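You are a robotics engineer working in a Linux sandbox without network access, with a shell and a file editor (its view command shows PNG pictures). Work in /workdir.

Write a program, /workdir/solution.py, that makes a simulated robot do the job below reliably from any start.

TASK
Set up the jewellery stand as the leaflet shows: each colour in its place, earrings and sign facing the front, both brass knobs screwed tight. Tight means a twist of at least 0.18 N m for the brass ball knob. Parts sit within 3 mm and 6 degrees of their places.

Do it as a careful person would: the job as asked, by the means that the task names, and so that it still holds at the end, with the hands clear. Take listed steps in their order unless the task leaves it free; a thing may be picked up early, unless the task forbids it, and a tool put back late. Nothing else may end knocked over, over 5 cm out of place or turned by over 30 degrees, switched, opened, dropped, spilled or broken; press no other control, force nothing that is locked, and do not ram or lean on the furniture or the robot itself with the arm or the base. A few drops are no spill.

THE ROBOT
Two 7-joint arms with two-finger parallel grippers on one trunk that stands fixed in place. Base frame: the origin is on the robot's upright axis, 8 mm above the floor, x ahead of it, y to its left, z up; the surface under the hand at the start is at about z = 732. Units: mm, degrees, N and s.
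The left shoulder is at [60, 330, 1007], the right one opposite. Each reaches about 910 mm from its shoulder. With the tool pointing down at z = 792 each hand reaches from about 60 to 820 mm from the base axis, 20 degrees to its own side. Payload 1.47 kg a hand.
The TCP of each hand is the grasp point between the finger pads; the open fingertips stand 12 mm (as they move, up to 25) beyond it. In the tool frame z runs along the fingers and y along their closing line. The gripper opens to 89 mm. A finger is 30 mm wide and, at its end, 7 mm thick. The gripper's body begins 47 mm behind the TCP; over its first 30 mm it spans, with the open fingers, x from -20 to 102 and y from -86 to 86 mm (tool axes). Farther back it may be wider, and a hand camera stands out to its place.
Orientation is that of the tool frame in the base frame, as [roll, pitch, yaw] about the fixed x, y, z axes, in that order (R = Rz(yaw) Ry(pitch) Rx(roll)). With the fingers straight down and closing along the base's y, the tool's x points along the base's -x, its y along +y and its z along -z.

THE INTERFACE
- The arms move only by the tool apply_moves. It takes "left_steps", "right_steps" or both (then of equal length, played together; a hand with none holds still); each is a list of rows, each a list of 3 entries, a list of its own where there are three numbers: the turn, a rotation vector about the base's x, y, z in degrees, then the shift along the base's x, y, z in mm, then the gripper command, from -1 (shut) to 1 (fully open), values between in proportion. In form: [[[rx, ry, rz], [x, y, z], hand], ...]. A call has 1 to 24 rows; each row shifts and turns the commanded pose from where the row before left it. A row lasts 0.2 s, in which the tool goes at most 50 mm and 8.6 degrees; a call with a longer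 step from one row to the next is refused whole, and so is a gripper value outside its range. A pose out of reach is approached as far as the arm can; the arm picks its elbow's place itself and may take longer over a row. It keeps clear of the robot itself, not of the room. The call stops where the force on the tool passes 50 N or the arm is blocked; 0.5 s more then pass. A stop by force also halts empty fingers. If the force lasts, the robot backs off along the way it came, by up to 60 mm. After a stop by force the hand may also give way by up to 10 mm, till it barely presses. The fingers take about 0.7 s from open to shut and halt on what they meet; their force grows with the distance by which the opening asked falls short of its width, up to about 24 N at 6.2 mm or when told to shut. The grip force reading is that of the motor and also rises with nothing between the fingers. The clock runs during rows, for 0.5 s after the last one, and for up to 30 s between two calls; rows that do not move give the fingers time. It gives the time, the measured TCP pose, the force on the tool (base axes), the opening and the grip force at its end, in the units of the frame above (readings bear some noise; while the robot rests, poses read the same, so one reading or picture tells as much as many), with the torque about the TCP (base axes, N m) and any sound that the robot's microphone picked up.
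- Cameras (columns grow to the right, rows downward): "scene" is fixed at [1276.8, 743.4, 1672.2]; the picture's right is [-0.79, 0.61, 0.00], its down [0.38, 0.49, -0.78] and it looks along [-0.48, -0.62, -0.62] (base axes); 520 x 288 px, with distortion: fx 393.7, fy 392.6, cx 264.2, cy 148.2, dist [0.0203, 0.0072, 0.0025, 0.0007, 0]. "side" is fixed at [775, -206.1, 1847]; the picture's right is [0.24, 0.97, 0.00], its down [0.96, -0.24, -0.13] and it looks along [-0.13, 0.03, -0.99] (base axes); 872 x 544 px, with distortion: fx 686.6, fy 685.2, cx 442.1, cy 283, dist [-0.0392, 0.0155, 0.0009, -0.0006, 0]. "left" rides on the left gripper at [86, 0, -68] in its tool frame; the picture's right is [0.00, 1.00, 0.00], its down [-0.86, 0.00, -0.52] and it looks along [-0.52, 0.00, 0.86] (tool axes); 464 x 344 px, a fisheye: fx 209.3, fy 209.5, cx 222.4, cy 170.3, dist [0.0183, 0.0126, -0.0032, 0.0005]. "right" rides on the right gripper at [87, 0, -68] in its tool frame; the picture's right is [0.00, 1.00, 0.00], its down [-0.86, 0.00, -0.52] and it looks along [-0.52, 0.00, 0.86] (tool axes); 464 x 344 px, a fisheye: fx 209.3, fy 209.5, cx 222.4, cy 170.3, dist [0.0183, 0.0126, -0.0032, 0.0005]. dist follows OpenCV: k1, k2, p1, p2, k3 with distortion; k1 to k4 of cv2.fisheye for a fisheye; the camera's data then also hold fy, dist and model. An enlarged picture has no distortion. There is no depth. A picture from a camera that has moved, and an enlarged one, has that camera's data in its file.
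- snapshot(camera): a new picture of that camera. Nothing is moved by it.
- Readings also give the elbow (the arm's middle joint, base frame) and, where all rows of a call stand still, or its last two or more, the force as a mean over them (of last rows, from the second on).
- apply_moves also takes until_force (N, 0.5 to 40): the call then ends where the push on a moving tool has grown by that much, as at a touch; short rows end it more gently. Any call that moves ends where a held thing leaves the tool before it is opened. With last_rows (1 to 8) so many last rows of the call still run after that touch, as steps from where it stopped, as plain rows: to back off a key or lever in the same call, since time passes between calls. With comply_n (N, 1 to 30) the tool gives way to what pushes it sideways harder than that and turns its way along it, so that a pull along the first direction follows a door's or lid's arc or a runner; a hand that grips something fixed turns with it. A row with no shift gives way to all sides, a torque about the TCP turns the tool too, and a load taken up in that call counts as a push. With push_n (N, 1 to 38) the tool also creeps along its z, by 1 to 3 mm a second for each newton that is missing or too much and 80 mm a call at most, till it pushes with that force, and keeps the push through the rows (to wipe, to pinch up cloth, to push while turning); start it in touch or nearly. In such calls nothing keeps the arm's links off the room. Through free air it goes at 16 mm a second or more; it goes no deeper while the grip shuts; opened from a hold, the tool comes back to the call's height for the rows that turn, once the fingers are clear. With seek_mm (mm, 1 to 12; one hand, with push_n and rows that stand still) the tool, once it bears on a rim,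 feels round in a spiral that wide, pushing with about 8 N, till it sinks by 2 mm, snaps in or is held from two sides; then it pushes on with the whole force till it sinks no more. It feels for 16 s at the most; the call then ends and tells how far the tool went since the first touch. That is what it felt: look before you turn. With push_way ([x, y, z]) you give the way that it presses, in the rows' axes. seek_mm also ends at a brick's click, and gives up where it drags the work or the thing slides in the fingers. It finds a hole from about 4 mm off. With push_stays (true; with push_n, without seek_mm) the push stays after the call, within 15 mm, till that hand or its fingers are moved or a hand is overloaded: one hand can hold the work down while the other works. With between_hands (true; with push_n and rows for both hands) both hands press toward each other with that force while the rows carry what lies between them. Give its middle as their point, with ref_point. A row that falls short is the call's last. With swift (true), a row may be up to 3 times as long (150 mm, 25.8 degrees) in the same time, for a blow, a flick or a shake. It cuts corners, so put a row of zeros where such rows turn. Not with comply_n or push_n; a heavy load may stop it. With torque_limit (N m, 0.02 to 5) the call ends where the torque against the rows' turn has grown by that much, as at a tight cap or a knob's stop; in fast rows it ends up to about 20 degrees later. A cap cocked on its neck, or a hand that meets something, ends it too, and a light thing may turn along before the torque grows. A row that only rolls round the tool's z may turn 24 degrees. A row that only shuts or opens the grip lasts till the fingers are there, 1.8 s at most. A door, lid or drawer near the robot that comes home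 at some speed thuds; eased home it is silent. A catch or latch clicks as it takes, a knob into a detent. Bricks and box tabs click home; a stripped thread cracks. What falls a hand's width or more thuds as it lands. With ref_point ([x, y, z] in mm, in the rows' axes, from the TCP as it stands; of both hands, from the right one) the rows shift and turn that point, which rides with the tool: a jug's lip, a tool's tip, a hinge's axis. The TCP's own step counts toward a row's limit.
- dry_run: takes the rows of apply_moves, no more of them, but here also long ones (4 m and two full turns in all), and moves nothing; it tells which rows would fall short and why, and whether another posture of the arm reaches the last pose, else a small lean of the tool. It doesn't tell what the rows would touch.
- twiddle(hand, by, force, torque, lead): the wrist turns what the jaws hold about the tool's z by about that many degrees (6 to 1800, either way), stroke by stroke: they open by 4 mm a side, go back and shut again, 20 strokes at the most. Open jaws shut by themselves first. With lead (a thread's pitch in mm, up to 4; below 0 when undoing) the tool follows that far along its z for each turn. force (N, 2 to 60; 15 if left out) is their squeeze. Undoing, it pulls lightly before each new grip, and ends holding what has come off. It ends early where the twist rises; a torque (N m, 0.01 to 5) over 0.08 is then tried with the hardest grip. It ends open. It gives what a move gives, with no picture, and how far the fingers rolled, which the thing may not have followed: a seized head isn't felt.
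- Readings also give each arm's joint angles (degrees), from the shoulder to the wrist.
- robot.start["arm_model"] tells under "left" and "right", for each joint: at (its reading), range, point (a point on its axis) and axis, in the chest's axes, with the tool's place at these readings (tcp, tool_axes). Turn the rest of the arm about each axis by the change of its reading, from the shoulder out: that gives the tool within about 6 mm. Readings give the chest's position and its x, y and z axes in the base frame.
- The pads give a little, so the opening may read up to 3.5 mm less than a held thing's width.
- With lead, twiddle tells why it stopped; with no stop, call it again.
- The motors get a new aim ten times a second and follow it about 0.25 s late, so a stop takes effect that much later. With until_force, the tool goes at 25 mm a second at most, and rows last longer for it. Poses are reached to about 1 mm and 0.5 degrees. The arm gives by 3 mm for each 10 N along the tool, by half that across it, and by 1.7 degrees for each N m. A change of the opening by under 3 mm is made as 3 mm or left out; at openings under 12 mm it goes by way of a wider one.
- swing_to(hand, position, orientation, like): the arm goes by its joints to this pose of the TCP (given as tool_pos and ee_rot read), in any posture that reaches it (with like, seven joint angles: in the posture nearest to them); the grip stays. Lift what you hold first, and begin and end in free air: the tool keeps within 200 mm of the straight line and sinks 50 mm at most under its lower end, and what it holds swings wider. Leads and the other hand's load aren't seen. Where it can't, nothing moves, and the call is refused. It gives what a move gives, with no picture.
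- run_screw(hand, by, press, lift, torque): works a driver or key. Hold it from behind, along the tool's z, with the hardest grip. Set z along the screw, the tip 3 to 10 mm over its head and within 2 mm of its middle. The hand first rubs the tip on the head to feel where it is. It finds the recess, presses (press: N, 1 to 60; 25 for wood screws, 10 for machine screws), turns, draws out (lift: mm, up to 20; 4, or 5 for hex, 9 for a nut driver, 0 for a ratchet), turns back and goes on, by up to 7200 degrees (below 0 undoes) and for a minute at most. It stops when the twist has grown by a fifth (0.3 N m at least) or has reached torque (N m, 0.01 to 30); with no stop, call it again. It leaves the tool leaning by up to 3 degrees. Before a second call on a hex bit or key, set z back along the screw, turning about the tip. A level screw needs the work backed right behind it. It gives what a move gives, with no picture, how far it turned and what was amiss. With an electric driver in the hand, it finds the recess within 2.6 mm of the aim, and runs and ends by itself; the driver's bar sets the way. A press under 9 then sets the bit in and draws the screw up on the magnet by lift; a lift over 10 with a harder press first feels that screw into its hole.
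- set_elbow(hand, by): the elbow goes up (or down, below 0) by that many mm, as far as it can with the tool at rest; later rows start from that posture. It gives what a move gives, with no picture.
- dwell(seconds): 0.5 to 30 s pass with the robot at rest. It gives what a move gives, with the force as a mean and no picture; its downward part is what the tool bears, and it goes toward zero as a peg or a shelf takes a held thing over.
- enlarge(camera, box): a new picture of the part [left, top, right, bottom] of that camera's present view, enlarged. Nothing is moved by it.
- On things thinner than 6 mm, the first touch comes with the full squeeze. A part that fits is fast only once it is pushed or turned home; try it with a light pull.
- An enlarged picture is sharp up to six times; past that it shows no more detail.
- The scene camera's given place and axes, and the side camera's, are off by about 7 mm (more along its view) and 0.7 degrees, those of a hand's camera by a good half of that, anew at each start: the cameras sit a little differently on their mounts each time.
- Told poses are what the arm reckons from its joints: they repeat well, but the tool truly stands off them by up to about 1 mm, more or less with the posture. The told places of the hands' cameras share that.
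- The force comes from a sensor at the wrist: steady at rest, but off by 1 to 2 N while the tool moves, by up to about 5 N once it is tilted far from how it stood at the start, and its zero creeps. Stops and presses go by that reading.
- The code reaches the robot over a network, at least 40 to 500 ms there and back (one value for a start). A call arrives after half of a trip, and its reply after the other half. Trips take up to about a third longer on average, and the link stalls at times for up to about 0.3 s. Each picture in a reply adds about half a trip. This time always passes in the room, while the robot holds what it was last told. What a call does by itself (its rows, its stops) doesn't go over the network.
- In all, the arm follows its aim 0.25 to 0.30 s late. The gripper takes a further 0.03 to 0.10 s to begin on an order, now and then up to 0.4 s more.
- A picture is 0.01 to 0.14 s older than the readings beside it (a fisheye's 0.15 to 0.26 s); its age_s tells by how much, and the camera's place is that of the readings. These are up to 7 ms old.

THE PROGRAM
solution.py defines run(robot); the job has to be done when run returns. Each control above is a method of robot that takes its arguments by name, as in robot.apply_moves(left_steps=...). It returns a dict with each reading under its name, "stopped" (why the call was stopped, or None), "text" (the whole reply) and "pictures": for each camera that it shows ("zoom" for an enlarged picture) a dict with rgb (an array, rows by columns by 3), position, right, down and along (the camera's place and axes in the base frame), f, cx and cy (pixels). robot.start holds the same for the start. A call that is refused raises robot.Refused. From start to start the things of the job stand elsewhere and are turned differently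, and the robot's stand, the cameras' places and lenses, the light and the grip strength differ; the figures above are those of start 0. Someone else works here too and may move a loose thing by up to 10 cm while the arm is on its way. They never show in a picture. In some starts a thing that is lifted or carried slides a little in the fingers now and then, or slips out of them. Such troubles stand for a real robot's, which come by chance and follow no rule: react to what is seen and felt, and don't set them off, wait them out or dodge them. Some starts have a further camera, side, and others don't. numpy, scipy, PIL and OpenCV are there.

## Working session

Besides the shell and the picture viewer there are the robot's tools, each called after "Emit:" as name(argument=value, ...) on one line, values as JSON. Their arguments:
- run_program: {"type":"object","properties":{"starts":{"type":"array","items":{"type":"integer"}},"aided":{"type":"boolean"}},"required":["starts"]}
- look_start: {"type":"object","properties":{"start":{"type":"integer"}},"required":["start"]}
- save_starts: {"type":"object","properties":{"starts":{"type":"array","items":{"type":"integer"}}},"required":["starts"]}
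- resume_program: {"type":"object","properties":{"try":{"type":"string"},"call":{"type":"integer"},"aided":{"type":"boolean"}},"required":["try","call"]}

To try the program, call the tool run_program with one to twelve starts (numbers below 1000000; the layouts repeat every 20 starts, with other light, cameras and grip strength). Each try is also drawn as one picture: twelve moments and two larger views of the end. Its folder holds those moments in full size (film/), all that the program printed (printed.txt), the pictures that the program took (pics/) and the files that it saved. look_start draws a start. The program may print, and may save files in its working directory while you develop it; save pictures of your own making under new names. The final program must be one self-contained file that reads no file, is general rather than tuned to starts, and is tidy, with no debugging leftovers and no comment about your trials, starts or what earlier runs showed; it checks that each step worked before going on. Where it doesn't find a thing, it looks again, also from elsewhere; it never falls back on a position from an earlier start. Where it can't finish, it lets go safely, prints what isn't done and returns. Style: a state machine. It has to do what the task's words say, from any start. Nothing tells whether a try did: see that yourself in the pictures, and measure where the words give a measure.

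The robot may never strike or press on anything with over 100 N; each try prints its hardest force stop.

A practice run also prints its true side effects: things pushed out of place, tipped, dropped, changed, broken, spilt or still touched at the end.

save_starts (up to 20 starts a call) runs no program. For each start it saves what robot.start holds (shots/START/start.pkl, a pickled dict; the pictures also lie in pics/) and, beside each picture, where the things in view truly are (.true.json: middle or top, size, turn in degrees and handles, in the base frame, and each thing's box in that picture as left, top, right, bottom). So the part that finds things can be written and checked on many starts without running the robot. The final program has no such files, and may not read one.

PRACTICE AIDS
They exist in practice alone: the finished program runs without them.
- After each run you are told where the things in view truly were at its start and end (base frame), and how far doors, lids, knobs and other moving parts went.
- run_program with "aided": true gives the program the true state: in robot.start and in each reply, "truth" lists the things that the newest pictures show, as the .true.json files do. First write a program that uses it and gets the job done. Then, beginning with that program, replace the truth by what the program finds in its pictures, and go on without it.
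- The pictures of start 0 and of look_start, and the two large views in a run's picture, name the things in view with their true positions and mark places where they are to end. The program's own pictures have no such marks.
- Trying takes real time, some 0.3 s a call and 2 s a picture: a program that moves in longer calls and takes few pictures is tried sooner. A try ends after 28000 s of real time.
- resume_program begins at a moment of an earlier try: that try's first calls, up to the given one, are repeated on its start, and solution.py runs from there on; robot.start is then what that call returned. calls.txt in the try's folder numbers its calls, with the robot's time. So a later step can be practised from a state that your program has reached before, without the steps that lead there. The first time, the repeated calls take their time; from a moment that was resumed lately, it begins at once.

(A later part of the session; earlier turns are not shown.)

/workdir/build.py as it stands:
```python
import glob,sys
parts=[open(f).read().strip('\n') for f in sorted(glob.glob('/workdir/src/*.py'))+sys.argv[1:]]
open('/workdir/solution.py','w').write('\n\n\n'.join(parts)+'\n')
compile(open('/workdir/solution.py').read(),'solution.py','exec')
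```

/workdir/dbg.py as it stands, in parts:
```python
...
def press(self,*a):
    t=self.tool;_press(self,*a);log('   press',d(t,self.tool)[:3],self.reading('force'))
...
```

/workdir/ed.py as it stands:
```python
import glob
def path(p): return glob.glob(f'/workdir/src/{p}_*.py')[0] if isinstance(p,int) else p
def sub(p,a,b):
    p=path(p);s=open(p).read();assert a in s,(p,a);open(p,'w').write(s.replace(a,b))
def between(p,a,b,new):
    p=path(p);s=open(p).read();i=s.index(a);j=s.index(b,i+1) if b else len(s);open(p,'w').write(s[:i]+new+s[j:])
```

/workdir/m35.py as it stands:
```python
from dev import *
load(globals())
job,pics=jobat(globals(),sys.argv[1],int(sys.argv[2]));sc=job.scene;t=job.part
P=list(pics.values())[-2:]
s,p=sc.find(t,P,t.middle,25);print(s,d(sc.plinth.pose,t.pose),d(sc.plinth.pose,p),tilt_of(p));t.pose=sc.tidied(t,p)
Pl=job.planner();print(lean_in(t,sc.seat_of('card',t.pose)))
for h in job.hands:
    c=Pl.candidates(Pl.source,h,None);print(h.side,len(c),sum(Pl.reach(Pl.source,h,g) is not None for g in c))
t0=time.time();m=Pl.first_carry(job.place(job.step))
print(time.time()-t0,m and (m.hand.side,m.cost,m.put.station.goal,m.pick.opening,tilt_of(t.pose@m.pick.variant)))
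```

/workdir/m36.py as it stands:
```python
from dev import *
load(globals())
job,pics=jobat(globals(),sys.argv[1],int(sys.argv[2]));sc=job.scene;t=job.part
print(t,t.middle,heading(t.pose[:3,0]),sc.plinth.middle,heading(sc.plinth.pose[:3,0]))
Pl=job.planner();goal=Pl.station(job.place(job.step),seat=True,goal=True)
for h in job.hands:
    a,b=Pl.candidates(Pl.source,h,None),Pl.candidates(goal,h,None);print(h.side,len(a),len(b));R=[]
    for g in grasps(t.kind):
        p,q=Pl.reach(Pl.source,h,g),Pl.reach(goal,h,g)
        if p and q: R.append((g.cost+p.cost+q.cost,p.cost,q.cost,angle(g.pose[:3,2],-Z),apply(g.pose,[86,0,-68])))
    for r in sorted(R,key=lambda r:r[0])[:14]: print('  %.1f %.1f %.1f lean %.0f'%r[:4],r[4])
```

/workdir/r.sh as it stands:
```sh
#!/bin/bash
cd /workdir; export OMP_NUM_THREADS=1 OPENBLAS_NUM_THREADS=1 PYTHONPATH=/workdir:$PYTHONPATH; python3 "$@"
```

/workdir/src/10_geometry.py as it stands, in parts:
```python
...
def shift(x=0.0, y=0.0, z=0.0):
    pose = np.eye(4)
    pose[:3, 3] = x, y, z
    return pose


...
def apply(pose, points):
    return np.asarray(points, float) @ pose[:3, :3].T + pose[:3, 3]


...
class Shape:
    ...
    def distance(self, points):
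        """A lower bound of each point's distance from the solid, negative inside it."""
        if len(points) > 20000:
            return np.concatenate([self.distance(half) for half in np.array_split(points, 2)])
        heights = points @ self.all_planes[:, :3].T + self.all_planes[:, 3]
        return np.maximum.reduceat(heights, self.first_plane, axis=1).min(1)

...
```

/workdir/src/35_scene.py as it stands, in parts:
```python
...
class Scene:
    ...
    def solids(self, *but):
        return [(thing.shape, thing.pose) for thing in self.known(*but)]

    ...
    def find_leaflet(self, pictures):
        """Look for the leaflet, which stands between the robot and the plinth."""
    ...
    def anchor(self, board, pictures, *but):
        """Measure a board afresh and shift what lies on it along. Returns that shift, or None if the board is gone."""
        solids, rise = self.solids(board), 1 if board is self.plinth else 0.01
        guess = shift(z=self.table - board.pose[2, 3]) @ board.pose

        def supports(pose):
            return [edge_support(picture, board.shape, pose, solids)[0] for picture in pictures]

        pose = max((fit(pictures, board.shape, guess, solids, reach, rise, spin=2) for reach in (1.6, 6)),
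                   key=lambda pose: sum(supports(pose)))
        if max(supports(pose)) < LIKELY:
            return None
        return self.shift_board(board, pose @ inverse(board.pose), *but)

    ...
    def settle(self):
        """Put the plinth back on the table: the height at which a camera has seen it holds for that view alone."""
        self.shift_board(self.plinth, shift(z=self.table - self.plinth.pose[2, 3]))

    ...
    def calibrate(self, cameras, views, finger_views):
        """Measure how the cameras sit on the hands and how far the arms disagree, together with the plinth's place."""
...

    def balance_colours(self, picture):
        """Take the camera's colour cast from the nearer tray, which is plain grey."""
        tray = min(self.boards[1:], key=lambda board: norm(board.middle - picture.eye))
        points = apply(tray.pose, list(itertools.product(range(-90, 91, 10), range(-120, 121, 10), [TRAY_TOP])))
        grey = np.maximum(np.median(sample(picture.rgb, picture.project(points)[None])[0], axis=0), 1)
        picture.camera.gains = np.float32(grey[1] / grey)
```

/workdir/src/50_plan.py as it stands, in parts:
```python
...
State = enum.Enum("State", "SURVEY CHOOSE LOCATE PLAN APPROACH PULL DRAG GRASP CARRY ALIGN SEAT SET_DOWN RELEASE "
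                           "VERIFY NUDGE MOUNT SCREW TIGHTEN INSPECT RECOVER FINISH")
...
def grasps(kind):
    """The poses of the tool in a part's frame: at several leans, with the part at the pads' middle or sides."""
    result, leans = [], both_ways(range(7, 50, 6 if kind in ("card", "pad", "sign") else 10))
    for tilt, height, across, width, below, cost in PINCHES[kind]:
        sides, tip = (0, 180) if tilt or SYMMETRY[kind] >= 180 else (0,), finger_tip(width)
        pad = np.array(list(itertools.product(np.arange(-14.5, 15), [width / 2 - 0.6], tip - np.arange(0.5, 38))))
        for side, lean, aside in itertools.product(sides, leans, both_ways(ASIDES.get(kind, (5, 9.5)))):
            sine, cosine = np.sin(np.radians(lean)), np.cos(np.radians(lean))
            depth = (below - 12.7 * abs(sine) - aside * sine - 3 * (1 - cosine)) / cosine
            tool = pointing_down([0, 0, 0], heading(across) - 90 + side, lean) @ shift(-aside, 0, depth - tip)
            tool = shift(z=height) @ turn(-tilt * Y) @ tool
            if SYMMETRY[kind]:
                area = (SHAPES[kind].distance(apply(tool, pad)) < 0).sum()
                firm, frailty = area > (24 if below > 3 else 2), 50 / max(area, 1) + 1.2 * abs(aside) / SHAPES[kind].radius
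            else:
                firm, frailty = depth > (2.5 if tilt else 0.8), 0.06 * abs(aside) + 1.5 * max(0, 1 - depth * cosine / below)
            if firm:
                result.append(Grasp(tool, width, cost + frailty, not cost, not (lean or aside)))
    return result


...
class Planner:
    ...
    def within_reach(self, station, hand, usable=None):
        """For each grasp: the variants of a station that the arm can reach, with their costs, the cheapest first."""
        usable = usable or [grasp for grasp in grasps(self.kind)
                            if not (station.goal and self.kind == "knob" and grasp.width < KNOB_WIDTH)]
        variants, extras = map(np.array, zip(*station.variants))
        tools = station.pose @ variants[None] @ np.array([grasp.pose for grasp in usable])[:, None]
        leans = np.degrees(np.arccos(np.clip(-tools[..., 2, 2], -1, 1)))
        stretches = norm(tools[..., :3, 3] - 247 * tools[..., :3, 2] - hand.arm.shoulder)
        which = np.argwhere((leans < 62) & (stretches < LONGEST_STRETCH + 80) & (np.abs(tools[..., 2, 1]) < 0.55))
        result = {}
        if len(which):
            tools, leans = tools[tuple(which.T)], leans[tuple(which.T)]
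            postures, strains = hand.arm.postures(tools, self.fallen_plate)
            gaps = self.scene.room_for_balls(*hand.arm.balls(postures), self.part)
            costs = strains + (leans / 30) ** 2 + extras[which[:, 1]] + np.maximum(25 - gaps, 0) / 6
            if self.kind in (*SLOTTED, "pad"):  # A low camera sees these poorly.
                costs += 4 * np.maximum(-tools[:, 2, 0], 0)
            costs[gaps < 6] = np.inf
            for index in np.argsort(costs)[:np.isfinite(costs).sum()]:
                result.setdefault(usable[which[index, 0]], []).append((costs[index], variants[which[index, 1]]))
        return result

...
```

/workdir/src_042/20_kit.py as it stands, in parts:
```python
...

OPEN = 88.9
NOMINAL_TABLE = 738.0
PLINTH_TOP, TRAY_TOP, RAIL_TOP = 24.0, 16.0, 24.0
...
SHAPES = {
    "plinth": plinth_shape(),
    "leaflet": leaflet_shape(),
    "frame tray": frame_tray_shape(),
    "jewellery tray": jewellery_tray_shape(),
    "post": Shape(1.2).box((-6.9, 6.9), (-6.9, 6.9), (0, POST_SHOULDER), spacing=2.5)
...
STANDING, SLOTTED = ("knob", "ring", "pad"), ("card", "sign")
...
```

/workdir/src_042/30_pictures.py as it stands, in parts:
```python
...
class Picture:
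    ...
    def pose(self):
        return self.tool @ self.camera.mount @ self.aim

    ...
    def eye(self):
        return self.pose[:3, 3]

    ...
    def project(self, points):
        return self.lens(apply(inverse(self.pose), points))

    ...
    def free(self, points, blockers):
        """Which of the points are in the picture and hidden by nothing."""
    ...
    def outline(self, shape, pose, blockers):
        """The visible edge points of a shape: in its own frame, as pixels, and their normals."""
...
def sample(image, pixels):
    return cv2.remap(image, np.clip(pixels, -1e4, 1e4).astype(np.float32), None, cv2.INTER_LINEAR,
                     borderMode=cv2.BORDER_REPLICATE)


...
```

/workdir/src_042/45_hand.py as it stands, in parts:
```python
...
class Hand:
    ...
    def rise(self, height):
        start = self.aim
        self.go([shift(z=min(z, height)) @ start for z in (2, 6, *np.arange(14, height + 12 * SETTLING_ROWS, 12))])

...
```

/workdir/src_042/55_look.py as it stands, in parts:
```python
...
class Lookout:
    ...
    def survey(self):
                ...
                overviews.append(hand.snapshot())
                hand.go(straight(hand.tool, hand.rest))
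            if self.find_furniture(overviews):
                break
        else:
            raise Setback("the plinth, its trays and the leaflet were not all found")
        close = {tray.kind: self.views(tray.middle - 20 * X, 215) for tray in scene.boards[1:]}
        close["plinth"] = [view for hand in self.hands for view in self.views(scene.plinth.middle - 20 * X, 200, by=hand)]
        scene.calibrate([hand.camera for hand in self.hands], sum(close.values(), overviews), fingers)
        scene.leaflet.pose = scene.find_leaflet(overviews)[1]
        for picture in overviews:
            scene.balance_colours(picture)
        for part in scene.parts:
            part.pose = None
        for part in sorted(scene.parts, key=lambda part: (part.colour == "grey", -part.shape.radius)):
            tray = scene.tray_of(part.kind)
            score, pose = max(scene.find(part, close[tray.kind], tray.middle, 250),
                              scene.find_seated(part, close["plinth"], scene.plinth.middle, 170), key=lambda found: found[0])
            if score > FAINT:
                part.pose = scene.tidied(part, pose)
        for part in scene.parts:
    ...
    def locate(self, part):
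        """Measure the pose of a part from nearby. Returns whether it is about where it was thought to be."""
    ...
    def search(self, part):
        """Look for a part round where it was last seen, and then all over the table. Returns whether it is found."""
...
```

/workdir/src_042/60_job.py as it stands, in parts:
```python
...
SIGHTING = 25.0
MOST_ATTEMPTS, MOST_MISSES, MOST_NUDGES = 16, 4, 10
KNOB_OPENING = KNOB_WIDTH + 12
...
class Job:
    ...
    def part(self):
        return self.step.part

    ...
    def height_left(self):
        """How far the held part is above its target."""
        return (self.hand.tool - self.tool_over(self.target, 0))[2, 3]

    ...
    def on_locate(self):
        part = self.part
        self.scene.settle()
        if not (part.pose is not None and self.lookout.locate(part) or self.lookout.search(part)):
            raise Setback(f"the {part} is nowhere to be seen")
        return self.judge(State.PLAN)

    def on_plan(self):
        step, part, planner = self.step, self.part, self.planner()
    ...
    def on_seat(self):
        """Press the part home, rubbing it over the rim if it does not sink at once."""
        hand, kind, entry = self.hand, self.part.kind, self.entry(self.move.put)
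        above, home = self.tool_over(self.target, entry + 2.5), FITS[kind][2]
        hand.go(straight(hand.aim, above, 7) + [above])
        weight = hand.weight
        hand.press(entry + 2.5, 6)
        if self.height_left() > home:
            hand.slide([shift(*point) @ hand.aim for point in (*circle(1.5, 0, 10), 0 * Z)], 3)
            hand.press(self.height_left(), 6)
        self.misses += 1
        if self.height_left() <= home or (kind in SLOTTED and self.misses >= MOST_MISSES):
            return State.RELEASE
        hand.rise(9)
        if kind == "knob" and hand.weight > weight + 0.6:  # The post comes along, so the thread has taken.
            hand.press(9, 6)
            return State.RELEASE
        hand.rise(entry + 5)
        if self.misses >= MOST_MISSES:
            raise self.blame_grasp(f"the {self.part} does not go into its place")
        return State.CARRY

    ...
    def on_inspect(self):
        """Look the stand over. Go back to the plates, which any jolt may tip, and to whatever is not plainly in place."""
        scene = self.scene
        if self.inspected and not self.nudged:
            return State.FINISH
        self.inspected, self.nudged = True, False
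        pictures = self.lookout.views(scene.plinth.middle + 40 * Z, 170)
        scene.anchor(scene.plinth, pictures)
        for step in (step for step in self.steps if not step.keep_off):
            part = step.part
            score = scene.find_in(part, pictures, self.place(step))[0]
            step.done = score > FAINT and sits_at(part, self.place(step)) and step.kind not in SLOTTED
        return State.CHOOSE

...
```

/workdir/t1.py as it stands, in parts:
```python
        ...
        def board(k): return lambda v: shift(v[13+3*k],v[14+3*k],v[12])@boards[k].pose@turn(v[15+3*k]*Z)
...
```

```bash
cd /workdir && cat > /tmp/e.py <<'E'
from ed import *
sub(50,'''            if firm:
                result.append''','''            if firm and SHAPES[kind].distance(apply(tool, [CAMERA_PLACE]))[0] > 35:
                result.append''')
sub(50,'''if self.kind in (*SLOTTED, "pad"):  # A low camera sees these poorly.''','''if self.kind in (*SLOTTED, "pad", "bridge"):  # A low camera sees these, or their places, poorly.''')
sub(20,'''OPEN = 88.9
''','''OPEN, CAMERA_PLACE = 88.9, (86, 0, -68)
''')
sub(35,'''        guess = shift(z=self.table - board.pose[2, 3]) @ board.pose

''','''        guess = shift(z=self.table - board.pose[2, 3]) @ board.pose
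        if sum(len(picture.outline(board.shape, guess, solids)[0]) for picture in pictures) < 100:
            return np.eye(4)

''')
between(35,'    def balance_colours',None,'''    def balance_colours(self, camera, pictures):
        """Take a camera's colour cast from the trays, which are plain grey."""
        grid, greys = list(itertools.product(range(-90, 91, 10), range(-120, 121, 10), [TRAY_TOP])), [[1, 1, 1]]
        for picture, tray in itertools.product(pictures, self.boards[1:]):
            points = apply(tray.pose, grid)
            seen = picture.free(points, self.solids(tray)) & (picture.camera is camera)
            greys.extend(np.maximum(sample(picture.rgb, picture.project(points)[None])[0, seen], 1))
        camera.gains = np.float32(np.median([grey[1] / np.array(grey) for grey in greys], axis=0))
''')
sub(55,'''        scene.calibrate([hand.camera for hand in self.hands], sum(close.values(), overviews), fingers)
        scene.leaflet.pose = scene.find_leaflet(overviews)[1]
        for picture in overviews:
            scene.balance_colours(picture)
''','''        pictures = sum(close.values(), overviews)
        scene.calibrate([hand.camera for hand in self.hands], pictures, fingers)
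        scene.leaflet.pose = scene.find_leaflet(overviews)[1]
        for hand in self.hands:
            scene.balance_colours(hand.camera, pictures)
''')
sub(60,'MOST_NUDGES = 16, 4, 10','MOST_NUDGES = 24, 4, 10')
sub(60,'''        part = self.part
        self.scene.settle()
        if not (part.pose is not None and self.lookout.locate(part) or self.lookout.search(part)):
''','''        part = self.part
        if not self.surveyed:
            return State.SURVEY
        self.scene.settle()
        if not (part.pose is not None and self.lookout.locate(part) or self.lookout.search(part)):
            self.snags[part] += 1
''')
sub(60,'''        hand.press(entry + 2.5, 6)
        if self.height_left() > home:''','''        hand.press(entry + 2.5, 6)
        if hand.weight > weight - 3.5:
            hand.press(3, 6)
        if self.height_left() > home:''')
sub(60,'''        if self.height_left() <= home or''','''        if -7 < self.height_left() <= home or''')
sub(60,'''        hand.rise(entry + 5)
''','''        hand.rise(entry + 5 + max(0, 18 - self.height_left()))
''')
sub(60,'''for step in (step for step in self.steps if not step.keep_off):''','''for step in (step for step in self.steps if not step.keep_off and step.kind != "post"):''')
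E
PYTHONPATH=. python3 /tmp/e.py; grep -n "tints" src/*.py; for f in runs/03[5-8]*/log.txt runs/042*/log.txt; do echo "$f $(awk '/ inspect_/{p=1} p{print $2}' $f | grep -E "^(inspect|grasp|nudge|locate)" | sed 's/locate_/L/;s/nudge_/N/;s/grasp_/GRASP/;s/inspect_.*/I/;s/card/c/;s/sign0/s/' | tr '\n' ' ')"; done | cut -c6-330
```

```text
src/30_pictures.py:31:        self.shot, self.tints = shot, {}
src/30_pictures.py:129:        if colour not in self.tints:
src/30_pictures.py:137:            self.tints[colour] = match.astype(np.float32)
src/30_pictures.py:138:        return self.tints[colour]
src/30_pictures.py:281:        self.cell, self.tints = cell, {}
src/30_pictures.py:284:        if colour not in self.tints:
src/30_pictures.py:285:            self.tints[colour] = np.pad(self.view.tint(colour) * self.seen, self.PAD)
src/30_pictures.py:286:        return self.tints[colour]
035_start60/log.txt I Lpost1 Lpost0 Lc0 Nc0 Lc1 Nc1 Lc2 Nc2 Ls I 
035_start61/log.txt I Lc0 Nc0 Lc1 Nc1 Lc2 Nc2 Ls Ns I 
035_start62/log.txt I Lpost1 Lc1 Lc2 Nc2 Lc0 Ls Ns I 
035_start63/log.txt I Lpost1 Lc0 Nc0 Lc1 Nc1 Lc2 Nc2 Ls I 
035_start64/log.txt I Lpost1 Lpost0 Lc0 Nc0 Lc1 Lc2 Nc2 Ls Ns Ns Ns Ns Ns I 
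035_start65/log.txt I Lpost1 Lpost0 Lc0 Nc0 Lc1 Nc1 Lc2 Nc2 Ls I 
035_start66/log.txt I Lpost1 Lpost0 Lc0 Nc0 Lc1 Nc1 Lc2 Nc2 Ls I 
035_start67/log.txt I Lpost0 Lring0 Lc0 Nc0 Lc1 Nc1 Nc1 Lc2 Nc2 Ls I 
036_start68/log.txt 
036_start69/log.txt 
036_start70/log.txt 
036_start71/log.txt 
036_start72/log.txt 
036_start73/log.txt I Lc0 Nc0 Lc1 Nc1 Lc2 Nc2 Ls I 
036_start74/log.txt 
036_start75/log.txt I Lpost1 Lpost0 Lc0 Lc1 Lc2 Nc2 Ls I 
036_start76/log.txt 
036_start77/log.txt 
036_start78/log.txt I Lpost1 Lpost0 Lcone1 Lc0 Nc0 Lc1 Nc1 Lc2 Nc2 Nc2 Nc2 Nc2 Lc2 Lc2 Lc2 Lc2 Lc2 Lc2 Lc2 
036_start79/log.txt I Lpost1 Lpost0 Lcone1 Lc0 Nc0 Lc1 Lc2 Nc2 Ls I 
037_start61/log.txt 
037_start65/log.txt 
037_start73/log.txt 
037_start78/log.txt 
038_start68/log.txt I Lpost1 Lpost0 Lpost0 Lknob0 Lcone1 Lcone0 Lring0 Lc0 Nc0 Lc1 Nc1 Lc2 Nc2 Ls I Lpost1 Lpost0 Lc0 Nc0 Lc1 Lc2 Ls I Lpost1 Lpost0 Lcone0 Lc0 Lc1 Lc2 Ls I 
038_start69/log.txt I Lc0 Nc0 Lc1 Nc1 Lc2 Nc2 Ls I Lpost1 Lpost0 Lc0 Lc1 Lc2 Ls I 
038_start70/log.txt I Lpost1 Lpost0 Lcone1 Lc0 Nc0 Lc1 Nc1 Lc2 Nc2 Ls I Lpost1 Lpost0 Lc0 Lc1 Lc2 Ls I 
038_start71/log.txt 
038_start72/log.txt I Lring0 Lc0 Nc0 Lc1 Nc1 Lc2 Nc2 Ls I Lpost1 Lpost0 Lc0 Lc1 Lc2 Ls I 
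038_start74/log.txt 
042_start71/log.txt I Lpost1 Lc2 Nc2 Lc1 Nc1 Lc0 Nc0 Ls Ns I Lpost0 Lpost1 Lc2 Lc1 Lc0 Ls I 
042_start74/log.txt 
042_start76/log.txt 
042_start77/log.txt I Lpost0 Lc0 Nc0 Lc1 Nc1 Lc2 Nc2 Ls I Lpost1 Lpost0 Lc0 GRASPc0 Lc1 Lc2 Ls I Lpost1 Lpost0 Lc0 Nc0 Nc0 Nc0 Lc1 Lc2 Ls I Lpost1 Lpost0 Lknob0 Lcone0 Lcone0 Lcone0 Lcone0 Lcone0 Lcone0 Lcone0 Lcone0 Lcone0 Lcone0 Lcone0 
042_start78/log.txt 
```

```bash
cd /workdir && grep -n "card" runs/042_start78/log.txt | head -40 | cut -c1-200; sed -i 's/t=job.part$/t=job.part\nif len(sys.argv)>3: t=[p for p in sc.parts if str(p)==sys.argv[3]][0];job.step=[s for s in job.steps if not s.keep_off and s.takes(t)][0];job.step.part=t/' m35.py; ./r.sh m35.py 042_start78 422 "pink card"
```

```text
114:403 locate_card0 pink card [634.4 315.6 781. ] tilt 1 [0.  0.2 0. ] 2s
115:403 plan_card0 left cost 3.9 GRASP [695.  -31.9 755.1] lean 13/13 tilt 0 18 18 3s
116:410 grasp_card0 2.2 24.6 [ 0.   0.1 -0.5] 0s
119:415 seat_card0 RELEASE [ 1.   0.4 -0.4 -0.  -0.  -0. ] [-0.2  0.5  5.9] 0s
120:422 locate_card0 pink card [695.6 -32.2 787.3] tilt 6 [ 0.8 -0.1  0.1] 2s
121:422 plan_card0 SETBACK no grip takes the pink card to its place for now
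122:422 recover_card0 0s
123:426 locate_card1 blue card [620.9 140.5 781. ] tilt 1 [-1.2 -0.8  0. ] 2s
124:426 plan_card1 right cost 2.4 GRASP goal lean 13/13 tilt 0 18 18 1s
125:434 grasp_card1 2.2 24.7 [ 0.3 -0.1  0.2] 0s
128:439 seat_card1 RELEASE [ 0.9 -0.3  0.3  0.1 -0.3 -0.2] [-0.2 -0.5  6.6] 0s
129:   fit find_in blue card 0.80 [ 1.  -0.1 -0.8  0.1  0.3 -0.2]
130:442 verify_card1 True [ 1.2 -0.1 -0.8] [ 0.1  0.3 -0.2] lean 1.4 [('pink', 6), ('blue', 1), ('yell', 1)] 0s
131:447 locate_card2 yellow card [627.6 228.3 780.9] tilt 2 [0.3 0.1 0. ] 2s
132:447 plan_card2 0s
133:451 locate_cardX pink card [696.  -32.4 787.3] tilt 6 [ 0.9 -0.5  0. ] 2s
134:451 plan_cardX 2s
135:455 locate_card2 yellow card [627.9 228.4 781. ] tilt 1 [0.5 0.1 0. ] 2s
136:455 plan_card2 0s
137:459 locate_cardX pink card [695.8 -31.5 787.3] tilt 6 [-0.2  0.9  0. ] 2s
138:459 plan_cardX 2s
139:463 locate_card2 yellow card [627.8 228.2 781. ] tilt 1 [-0.1 -0.2  0. ] 2s
140:463 plan_card2 0s
141:467 locate_cardX pink card [695.8 -32.3 787.3] tilt 6 [-0.1 -0.7  0. ] 2s
142:467 plan_cardX 2s
143:471 locate_card2 yellow card [627.8 228.2 781. ] tilt 2 [0.  0.1 0. ] 2s
144:471 plan_card2 0s
145:475 locate_cardX pink card [695.5 -31.5 787.3] tilt 6 [-0.3  0.8  0. ] 2s
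146:475 plan_cardX 2s
147:479 locate_card2 yellow card [627.7 228.3 781. ] tilt 1 [-0.2  0.   0. ] 2s
148:479 plan_card2 0s
149:483 locate_cardX pink card [695.8 -32.  787.3] tilt 6 [ 0.2 -0.7  0. ] 2s
150:483 plan_cardX 2s
151:487 locate_card2 yellow card [627.6 228.2 781. ] tilt 1 [-0.  -0.1  0. ] 2s
152:487 plan_card2 0s
153:491 locate_cardX pink card [695.6 -31.5 787.3] tilt 6 [-0.2  0.6  0. ] 2s
154:491 plan_cardX 2s
155:495 locate_card2 yellow card [627.9 228.  781. ] tilt 1 [ 0.3 -0.2  0. ] 2s
156:495 plan_card2 0s
157:499 locate_cardX pink card [695.9 -32.2 787.3] tilt 6 [ 0.4 -0.7  0. ] 2s
0.8448079437249286 [ 2.36 74.97 11.   -0.53 -5.91  0.23] [ 2.36 74.96 11.97 -0.54 -5.91  0.22] 5.933705796630894
-5.705542334200845
left 186 16
right 216 19
0.18951082229614258 ('right', np.float64(6.3716604266736585), True, 18, 0.10902690657933484)
```

```bash
cd /workdir && cat x.py && python3 build.py dbg.py x.py && ./r.sh m36.py 042_start74 221 | head -6 && rm -f runs/037*/j*.pkl && cp -r src src_044
```

```text
walnut bridge [ 726.65 -146.88  761.51] 9.14377872949802 [697.8  192.97 751.24] 12.76170844008859
left 1 87
  11.7 7.3 3.9 lean 47 [  0.    25.18 137.13]
right 76 12
  6.3 2.9 2.8 lean 37 [ -0.    -8.58 134.7 ]
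  6.3 2.8 3.0 lean 37 [ -0.     1.44 134.7 ]
```

Emit:
run_program(starts=[74,76,77,78,94,96], aided=true)

```text
start 74: the program ran to its end; ended at 1572 s after 729 calls; force stops 0; side effects: none; picture: runs/044_start74/film.png
truly, at the start (base frame, mm): cream display plinth middle [698.0, 193.0, 751.0], turned 103.0 degrees; square brass post middle [787.0, -254.0, 798.0], turned 106.0 degrees; square brass post middle [771.0, -196.0, 798.0], turned 106.0 degrees; walnut bridge middle [880.0, -108.0, 769.0], turned 106.0 degrees; grey ring cone middle [649.0, -48.0, 750.0], turned 101.0 degrees; wide gold ring middle [678.0, 473.0, 760.0], turned 100.0 degrees; pink earring card middle [593.0, 596.0, 776.0], turned 100.0 degrees; green brooch pad middle [743.0, 532.0, 767.0], turned 100.0 degrees; grey ring cone middle [697.0, -281.0, 766.0], turned 17.0 degrees; wide red ring middle [669.0, 524.0, 760.0], turned 100.0 degrees; blue earring card middle [622.0, 423.0, 776.0], turned 100.0 degrees; purple brooch pad middle [721.0, 581.0, 767.0], turned -171.0 degrees; grey ring cone middle [641.0, -135.0, 766.0], turned -38.0 degrees; wide teal ring middle [686.0, 421.0, 760.0], turned 100.0 degrees; yellow earring card middle [608.0, 510.0, 776.0], turned 100.0 degrees; orange brooch pad middle [757.0, 449.0, 767.0], turned 100.0 degrees
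truly, at the end (base frame, mm): cream display plinth middle [698.0, 193.0, 751.0], turned 103.0 degrees; square brass post middle [607.0, 297.0, 804.0], turned 101.0 degrees; square brass post middle [661.0, 59.0, 804.0], turned 101.0 degrees; walnut bridge middle [635.0, 178.0, 841.0], turned 103.0 degrees; grey ring cone middle [649.0, 118.0, 865.0], turned 30.0 degrees; wide gold ring middle [649.0, 118.0, 863.0], turned 73.0 degrees; pink earring card middle [715.0, 120.0, 782.0], turned 103.0 degrees; green brooch pad middle [782.0, 99.0, 769.0], turned 13.0 degrees; grey ring cone middle [635.0, 178.0, 865.0], turned 26.0 degrees; wide red ring middle [635.0, 178.0, 863.0], turned 67.0 degrees; blue earring card middle [699.0, 193.0, 782.0], turned 103.0 degrees; purple brooch pad middle [766.0, 167.0, 769.0], turned -167.0 degrees; grey ring cone middle [622.0, 239.0, 865.0], turned 25.0 degrees; wide teal ring middle [622.0, 238.0, 863.0], turned 88.0 degrees; yellow earring card middle [682.0, 265.0, 782.0], turned 103.0 degrees; orange brooch pad middle [751.0, 236.0, 769.0], turned 103.0 degrees
post 2: the gold post has slipped out of the fingers
knob 2: tightened with 0.37 N m
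knob 1: the gold knob has slipped out of the fingers
knob 1: tightened with 0.32 N m
The stand is set up.
tilts ca1 ca2 ca1
real 1981 s, cpu 314 s, 393 MB

start 76: the program ran to its end; ended at 1351 s after 586 calls; force stops 0; side effects: none; picture: runs/044_start76/film.png
truly, at the start (base frame, mm): cream display plinth middle [677.0, 51.0, 753.0], turned 88.0 degrees; square brass post middle [603.0, -408.0, 800.0], turned 91.0 degrees; square brass post middle [603.0, -348.0, 800.0], turned 91.0 degrees; walnut bridge middle [731.0, -292.0, 771.0], turned 91.0 degrees; grey ring cone middle [524.0, -408.0, 768.0], turned 157.0 degrees; wide gold ring middle [660.0, 334.0, 761.0], turned 88.0 degrees; pink earring card middle [602.0, 472.0, 778.0], turned 88.0 degrees; green brooch pad middle [742.0, 390.0, 769.0], turned 110.0 degrees; grey ring cone middle [529.0, -335.0, 768.0], turned 103.0 degrees; wide red ring middle [662.0, 386.0, 761.0], turned 88.0 degrees; blue earring card middle [596.0, 296.0, 778.0], turned 88.0 degrees; purple brooch pad middle [739.0, 464.0, 769.0], turned 88.0 degrees; grey ring cone middle [585.0, -113.0, 761.0], turned -19.0 degrees; wide teal ring middle [658.0, 282.0, 761.0], turned 88.0 degrees; yellow earring card middle [599.0, 384.0, 778.0], turned 88.0 degrees; orange brooch pad middle [732.0, 294.0, 769.0], turned 88.0 degrees
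truly, at the end (base frame, mm): cream display plinth middle [677.0, 51.0, 753.0], turned 88.0 degrees; square brass post middle [616.0, 175.0, 806.0], turned 86.0 degrees; square brass post middle [606.0, -68.0, 806.0], turned 85.0 degrees; walnut bridge middle [611.0, 53.0, 843.0], turned 88.0 degrees; grey ring cone middle [613.0, 116.0, 867.0], turned 164.0 degrees; wide gold ring middle [609.0, -9.0, 864.0], turned 28.0 degrees; pink earring card middle [674.0, -24.0, 784.0], turned 88.0 degrees; green brooch pad middle [733.0, -62.0, 771.0], turned 178.0 degrees; grey ring cone middle [611.0, 53.0, 867.0], turned 130.0 degrees; wide red ring middle [611.0, 52.0, 864.0], turned 51.0 degrees; blue earring card middle [677.0, 51.0, 784.0], turned 88.0 degrees; purple brooch pad middle [735.0, 9.0, 771.0], turned 88.0 degrees; grey ring cone middle [610.0, -8.0, 867.0], turned 24.0 degrees; wide teal ring middle [613.0, 115.0, 864.0], turned 73.0 degrees; yellow earring card middle [680.0, 126.0, 784.0], turned 88.0 degrees; orange brooch pad middle [738.0, 79.0, 771.0], turned 88.0 degrees
knob 2: tightened with 0.33 N m
knob 1: the gold knob is no longer where it was
knob 1: tightened with 0.29 N m
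The stand is set up.
tilts ca1 ca1
real 1748 s, cpu 291 s, 393 MB

start 77: the program ran to its end; ended at 1644 s after 775 calls; force stops 0; side effects: none; picture: runs/044_start77/film.png
truly, at the start (base frame, mm): cream display plinth middle [715.0, 22.0, 749.0], turned 101.0 degrees; square brass post middle [755.0, -428.0, 795.0], turned 104.0 degrees; square brass post middle [741.0, -370.0, 795.0], turned 104.0 degrees; walnut bridge middle [853.0, -285.0, 767.0], turned 104.0 degrees; grey ring cone middle [650.0, -310.0, 763.0], turned -160.0 degrees; wide gold ring middle [636.0, 294.0, 757.0], turned 101.0 degrees; pink earring card middle [549.0, 416.0, 774.0], turned 101.0 degrees; green brooch pad middle [700.0, 355.0, 764.0], turned 101.0 degrees; grey ring cone middle [710.0, -502.0, 763.0], turned 48.0 degrees; wide red ring middle [613.0, 338.0, 757.0], turned -39.0 degrees; blue earring card middle [581.0, 243.0, 774.0], turned 101.0 degrees; purple brooch pad middle [684.0, 439.0, 764.0], turned 101.0 degrees; grey ring cone middle [662.0, -376.0, 763.0], turned -59.0 degrees; wide teal ring middle [645.0, 243.0, 757.0], turned 101.0 degrees; yellow earring card middle [565.0, 330.0, 774.0], turned 101.0 degrees; orange brooch pad middle [715.0, 272.0, 764.0], turned 101.0 degrees
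truly, at the end (base frame, mm): cream display plinth middle [715.0, 22.0, 749.0], turned 101.0 degrees; square brass post middle [673.0, -110.0, 801.0], turned 98.0 degrees; square brass post middle [628.0, 130.0, 801.0], turned 98.0 degrees; walnut bridge middle [651.0, 11.0, 839.0], turned 101.0 degrees; grey ring cone middle [640.0, 72.0, 862.0], turned -16.0 degrees; wide gold ring middle [663.0, -50.0, 860.0], turned 85.0 degrees; pink earring card middle [729.0, -52.0, 780.0], turned 101.0 degrees; green brooch pad middle [794.0, -75.0, 766.0], turned 100.0 degrees; grey ring cone middle [663.0, -50.0, 862.0], turned 65.0 degrees; wide red ring middle [652.0, 11.0, 860.0], turned -56.0 degrees; blue earring card middle [715.0, 22.0, 780.0], turned 101.0 degrees; purple brooch pad middle [781.0, -6.0, 766.0], turned 101.0 degrees; grey ring cone middle [651.0, 11.0, 862.0], turned -29.0 degrees; wide teal ring middle [640.0, 72.0, 860.0], turned 89.0 degrees; yellow earring card middle [702.0, 96.0, 780.0], turned 101.0 degrees; orange brooch pad middle [769.0, 63.0, 766.0], turned 101.0 degrees
knob 2: the gold knob has slipped out of the fingers
knob 2: tightened with 0.37 N m
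knob 1: tightened with 0.35 N m
The stand is set up.
tilts ca1 ca1
real 2069 s, cpu 323 s, 394 MB

start 78: the program ran to its end; ended at 5661 s after 1746 calls; force stops 0; side effects: none; picture: runs/044_start78/film.png
truly, at the start (base frame, mm): cream display plinth middle [694.0, -108.0, 756.0], turned 86.0 degrees; square brass post middle [578.0, -561.0, 803.0], turned 86.0 degrees; square brass post middle [582.0, -501.0, 803.0], turned 86.0 degrees; walnut bridge middle [715.0, -456.0, 774.0], turned 86.0 degrees; grey ring cone middle [586.0, -278.0, 771.0], turned 94.0 degrees; wide gold ring middle [687.0, 175.0, 764.0], turned 86.0 degrees; pink earring card middle [635.0, 315.0, 781.0], turned 86.0 degrees; green brooch pad middle [764.0, 217.0, 772.0], turned 86.0 degrees; grey ring cone middle [591.0, -387.0, 778.0], turned 86.0 degrees; wide red ring middle [691.0, 227.0, 764.0], turned 86.0 degrees; blue earring card middle [621.0, 140.0, 781.0], turned 86.0 degrees; purple brooch pad middle [771.0, 302.0, 772.0], turned 86.0 degrees; grey ring cone middle [529.0, -566.0, 771.0], turned -164.0 degrees; wide teal ring middle [683.0, 123.0, 764.0], turned 86.0 degrees; yellow earring card middle [628.0, 227.0, 781.0], turned 86.0 degrees; orange brooch pad middle [758.0, 132.0, 772.0], turned 86.0 degrees
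truly, at the end (base frame, mm): cream display plinth middle [694.0, -108.0, 756.0], turned 86.0 degrees; square brass post middle [637.0, 18.0, 809.0], turned 84.0 degrees; square brass post middle [618.0, -225.0, 809.0], turned 83.0 degrees; walnut bridge middle [627.0, -103.0, 846.0], turned 86.0 degrees; grey ring cone middle [627.0, -104.0, 870.0], turned -151.0 degrees; wide gold ring middle [623.0, -166.0, 867.0], turned 48.0 degrees; pink earring card middle [690.0, -183.0, 787.0], turned 86.0 degrees; green brooch pad middle [745.0, -223.0, 774.0], turned 86.0 degrees; grey ring cone middle [632.0, -41.0, 870.0], turned 128.0 degrees; wide red ring middle [627.0, -104.0, 867.0], turned 62.0 degrees; blue earring card middle [690.0, -108.0, 787.0], turned 86.0 degrees; purple brooch pad middle [750.0, -153.0, 774.0], turned 86.0 degrees; grey ring cone middle [623.0, -165.0, 870.0], turned -150.0 degrees; wide teal ring middle [633.0, -41.0, 867.0], turned 73.0 degrees; yellow earring card middle [701.0, -34.0, 787.0], turned 86.0 degrees; orange brooch pad middle [756.0, -83.0, 774.0], turned 86.0 degrees
knob 2: tightened with 0.32 N m
knob 1: tightened with 0.36 N m
pad 1: there is no clear way for the green pad
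pad 2: there is no clear way for the purple pad
pad 3: there is no clear way for the orange pad
cone 1: the grey cone is nowhere to be seen
cone 1: no grip takes the grey cone to its place for now
cone 1: the grey cone is nowhere to be seen
cone 1: the grey cone is nowhere to be seen
cone 1: no grip takes the grey cone to its place for now
cone 1: the grey cone is nowhere to be seen
cone 1: the grey cone is nowhere to be seen
cone 1: the grey cone is nowhere to be seen
cone 1: the grey cone is nowhere to be seen
cone 1: the grey cone is nowhere to be seen
cone 1: no grip takes the grey cone to its place for now
cone 1: no grip takes the grey cone to its place for now
cone 1: the grey cone is nowhere to be seen
cone 1: the grey cone is nowhere to be seen
cone 1: no grip takes the grey cone to its place for now
cone 1: the grey cone is nowhere to be seen
cone 1: the grey cone is nowhere to be seen
cone 1: the grey cone is nowhere to be seen
Not done: cone 1, card 1, card 2, card 3, sign 1
tilts ca6 ca6 ca6
real 6940 s, cpu 2519 s, 533 MB

start 94: the program ran to its end; ended at 3382 s after 1489 calls; force stops 0; side effects: none; picture: runs/044_start94/film.png
truly, at the start (base frame, mm): cream display plinth middle [699.0, 192.0, 759.0], turned 103.0 degrees; square brass post middle [787.0, -254.0, 805.0], turned 106.0 degrees; square brass post middle [771.0, -197.0, 805.0], turned 106.0 degrees; walnut bridge middle [880.0, -109.0, 777.0], turned 106.0 degrees; grey ring cone middle [649.0, -49.0, 757.0], turned 101.0 degrees; wide gold ring middle [678.0, 473.0, 767.0], turned 100.0 degrees; pink earring card middle [593.0, 596.0, 784.0], turned 100.0 degrees; green brooch pad middle [743.0, 532.0, 774.0], turned 100.0 degrees; grey ring cone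 middle [697.0, -281.0, 773.0], turned 17.0 degrees; wide red ring middle [669.0, 524.0, 767.0], turned 100.0 degrees; blue earring card middle [622.0, 423.0, 784.0], turned 100.0 degrees; purple brooch pad middle [721.0, 581.0, 774.0], turned -171.0 degrees; grey ring cone middle [640.0, -135.0, 773.0], turned -38.0 degrees; wide teal ring middle [686.0, 421.0, 767.0], turned 100.0 degrees; yellow earring card middle [608.0, 509.0, 784.0], turned 100.0 degrees; orange brooch pad middle [757.0, 448.0, 774.0], turned 100.0 degrees
truly, at the end (base frame, mm): cream display plinth middle [665.0, 412.0, 759.0], turned 91.0 degrees; square brass post middle [787.0, -254.0, 805.0], turned 106.0 degrees; square brass post middle [719.0, 70.0, 754.0], turned 102.0 degrees; walnut bridge middle [880.0, -109.0, 777.0], turned 106.0 degrees; grey ring cone middle [649.0, -49.0, 757.0], turned 101.0 degrees; wide gold ring middle [687.0, 648.0, 767.0], turned 90.0 degrees; pink earring card middle [625.0, 784.0, 783.0], turned 91.0 degrees; green brooch pad middle [761.0, 695.0, 774.0], turned 90.0 degrees; grey ring cone middle [697.0, -281.0, 773.0], turned 17.0 degrees; wide red ring middle [687.0, 700.0, 767.0], turned 90.0 degrees; blue earring card middle [626.0, 608.0, 783.0], turned 91.0 degrees; purple brooch pad middle [748.0, 747.0, 774.0], turned 180.0 degrees; grey ring cone middle [640.0, -135.0, 773.0], turned -38.0 degrees; wide teal ring middle [687.0, 595.0, 767.0], turned 90.0 degrees; yellow earring card middle [626.0, 696.0, 783.0], turned 91.0 degrees; orange brooch pad middle [761.0, 610.0, 774.0], turned 90.0 degrees
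post 2: the plinth is no longer where it was
post 2: the plinth is no longer where it was
post 2: the plinth, its trays and the leaflet were not all found
post 2: the plinth, its trays and the leaflet were not all found
post 2: the plinth, its trays and the leaflet were not all found
post 2: the plinth, its trays and the leaflet were not all found
post 2: the plinth, its trays and the leaflet were not all found
post 2: the plinth, its trays and the leaflet were not all found
post 2: the plinth, its trays and the leaflet were not all found
post 2: the plinth, its trays and the leaflet were not all found
post 2: the plinth, its trays and the leaflet were not all found
post 2: the plinth, its trays and the leaflet were not all found
post 2: the plinth, its trays and the leaflet were not all found
post 2: the plinth, its trays and the leaflet were not all found
post 2: the plinth, its trays and the leaflet were not all found
post 2: the plinth, its trays and the leaflet were not all found
post 2: the plinth, its trays and the leaflet were not all found
post 2: the plinth, its trays and the leaflet were not all found
post 2: the plinth, its trays and the leaflet were not all found
post 2: the plinth, its trays and the leaflet were not all found
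post 2: the plinth, its trays and the leaflet were not all found
post 2: the plinth, its trays and the leaflet were not all found
Not done: post 2, post 1, bridge 1, knob 2, knob 1, cone 3, cone 2, cone 1, ring 1, ring 2, ring 3, card 1, card 2, card 3, pad 1, pad 2, pad 3, sign 1
tilts po90 co106 ca5 ca3 ca5
real 4034 s, cpu 1468 s, 394 MB

start 96: the program ran to its end; ended at 1673 s after 776 calls; force stops 0; side effects: none; picture: runs/044_start96/film.png
truly, at the start (base frame, mm): cream display plinth middle [677.0, 51.0, 757.0], turned 88.0 degrees; square brass post middle [603.0, -408.0, 804.0], turned 91.0 degrees; square brass post middle [603.0, -348.0, 804.0], turned 91.0 degrees; walnut bridge middle [731.0, -292.0, 775.0], turned 91.0 degrees; grey ring cone middle [524.0, -408.0, 772.0], turned 157.0 degrees; wide gold ring middle [660.0, 334.0, 765.0], turned 88.0 degrees; pink earring card middle [602.0, 472.0, 782.0], turned 88.0 degrees; green brooch pad middle [742.0, 390.0, 773.0], turned 110.0 degrees; grey ring cone middle [529.0, -335.0, 772.0], turned 103.0 degrees; wide red ring middle [662.0, 386.0, 765.0], turned 88.0 degrees; blue earring card middle [596.0, 296.0, 782.0], turned 88.0 degrees; purple brooch pad middle [739.0, 464.0, 773.0], turned 88.0 degrees; grey ring cone middle [585.0, -113.0, 765.0], turned -19.0 degrees; wide teal ring middle [658.0, 282.0, 765.0], turned 88.0 degrees; yellow earring card middle [599.0, 384.0, 782.0], turned 88.0 degrees; orange brooch pad middle [732.0, 294.0, 773.0], turned 88.0 degrees
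truly, at the end (base frame, mm): cream display plinth middle [677.0, 51.0, 757.0], turned 88.0 degrees; square brass post middle [616.0, 176.0, 810.0], turned 86.0 degrees; square brass post middle [606.0, -68.0, 810.0], turned 85.0 degrees; walnut bridge middle [612.0, 55.0, 847.0], turned 88.0 degrees; grey ring cone middle [615.0, 117.0, 871.0], turned 176.0 degrees; wide gold ring middle [611.0, -8.0, 868.0], turned 58.0 degrees; pink earring card middle [674.0, -24.0, 788.0], turned 88.0 degrees; green brooch pad middle [732.0, -61.0, 775.0], turned 178.0 degrees; grey ring cone middle [613.0, 55.0, 871.0], turned 130.0 degrees; wide red ring middle [613.0, 54.0, 868.0], turned 52.0 degrees; blue earring card middle [677.0, 50.0, 788.0], turned 88.0 degrees; purple brooch pad middle [736.0, 9.0, 775.0], turned 88.0 degrees; grey ring cone middle [610.0, -8.0, 871.0], turned 30.0 degrees; wide teal ring middle [615.0, 117.0, 868.0], turned 73.0 degrees; yellow earring card middle [680.0, 125.0, 788.0], turned 88.0 degrees; orange brooch pad middle [738.0, 79.0, 775.0], turned 88.0 degrees
knob 2: the gold knob is no longer where it was
knob 2: the knob turns without getting tight
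knob 2: tightened with 0.28 N m
knob 1: the knob turns without getting tight
knob 1: tightened with 0.27 N m
The stand is set up.
tilts ca1
real 2160 s, cpu 286 s, 405 MB
```

```bash
cd /workdir && head -40 runs/044_start94/log.txt | cut -c1-250
```

```text
45 survey_post0 745.9181044802299 [698.1 191.7 757.9] [-4.5 -3.   1.7 -0.1 -0.1 -0.1  0.2 -0.1 -0.4] [-0.9  1.9 -2.8 -0.5  0.1 -0.1 -0.2  0.1  0.4] 119s
49 locate_post1 gold post [ 770.4 -197.   803.2] tilt 0 [ 0.3 -0.6  0. ] 1s
49 plan_post1 right cost 0.6 GRASP [660.8  58.1 755.4] lean 7/7 tilt 0 30 30 0s
55 grasp_post1 14.1 21.6 [-0.1  0.4 -0.6] 0s
   regrip False [-0.6  0.2 -0.5 -0.3  0.2 -0.1] sup 0.82
   press [ -0.3   0.3 -16.7] [-1.3 -0.3  4.9]
60 seat_post1 RELEASE [-0.5  0.   0.1  0.1 -0.5 -0.3] [-1.3 -0.3  4.9] 0s
67 locate_post1 gold post [660.6  57.7 808.7] tilt 1 [-0.7 -1.8 -0.4] 1s
67 plan_post1 left cost 0.2 GRASP goal lean 1/0 tilt 0 30 30 0s
74 grasp_post1 14.8 21.2 [  2.1   2.4 -12. ] 0s
   regrip True [-2.7  1.1  2.4 -2.9 -8.3  1.1] sup 0.72
77 align_post1 0s
   regrip True [-8.4 -1.7 15.6  3.8 -4.6  0. ] sup 0.76
80 align_post1 0s
   regrip False [ 0.2  0.5  0.1 -0.   0.1 -0.7] sup 0.79
83 align_post1 SETBACK the plinth is no longer where it was
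83 recover_post1 0s
   regrip False [ 0.2 -0.5  0.   0.2  0.1  0.3] sup 0.83
86 align_post1 SETBACK the plinth is no longer where it was
89 recover_post1 0s
159 survey_post1 SETBACK the plinth, its trays and the leaflet were not all found
159 recover_post1 0s
229 survey_post1 SETBACK the plinth, its trays and the leaflet were not all found
229 recover_post1 0s
299 survey_post1 SETBACK the plinth, its trays and the leaflet were not all found
299 recover_post1 0s
369 survey_post1 SETBACK the plinth, its trays and the leaflet were not all found
369 recover_post1 0s
439 survey_post1 SETBACK the plinth, its trays and the leaflet were not all found
439 recover_post1 0s
509 survey_post1 SETBACK the plinth, its trays and the leaflet were not all found
509 recover_post1 0s
579 survey_post1 SETBACK the plinth, its trays and the leaflet were not all found
579 recover_post1 0s
649 survey_post1 SETBACK the plinth, its trays and the leaflet were not all found
649 recover_post1 0s
719 survey_post1 SETBACK the plinth, its trays and the leaflet were not all found
719 recover_post1 0s
789 survey_post1 SETBACK the plinth, its trays and the leaflet were not all found
789 recover_post1 0s
```

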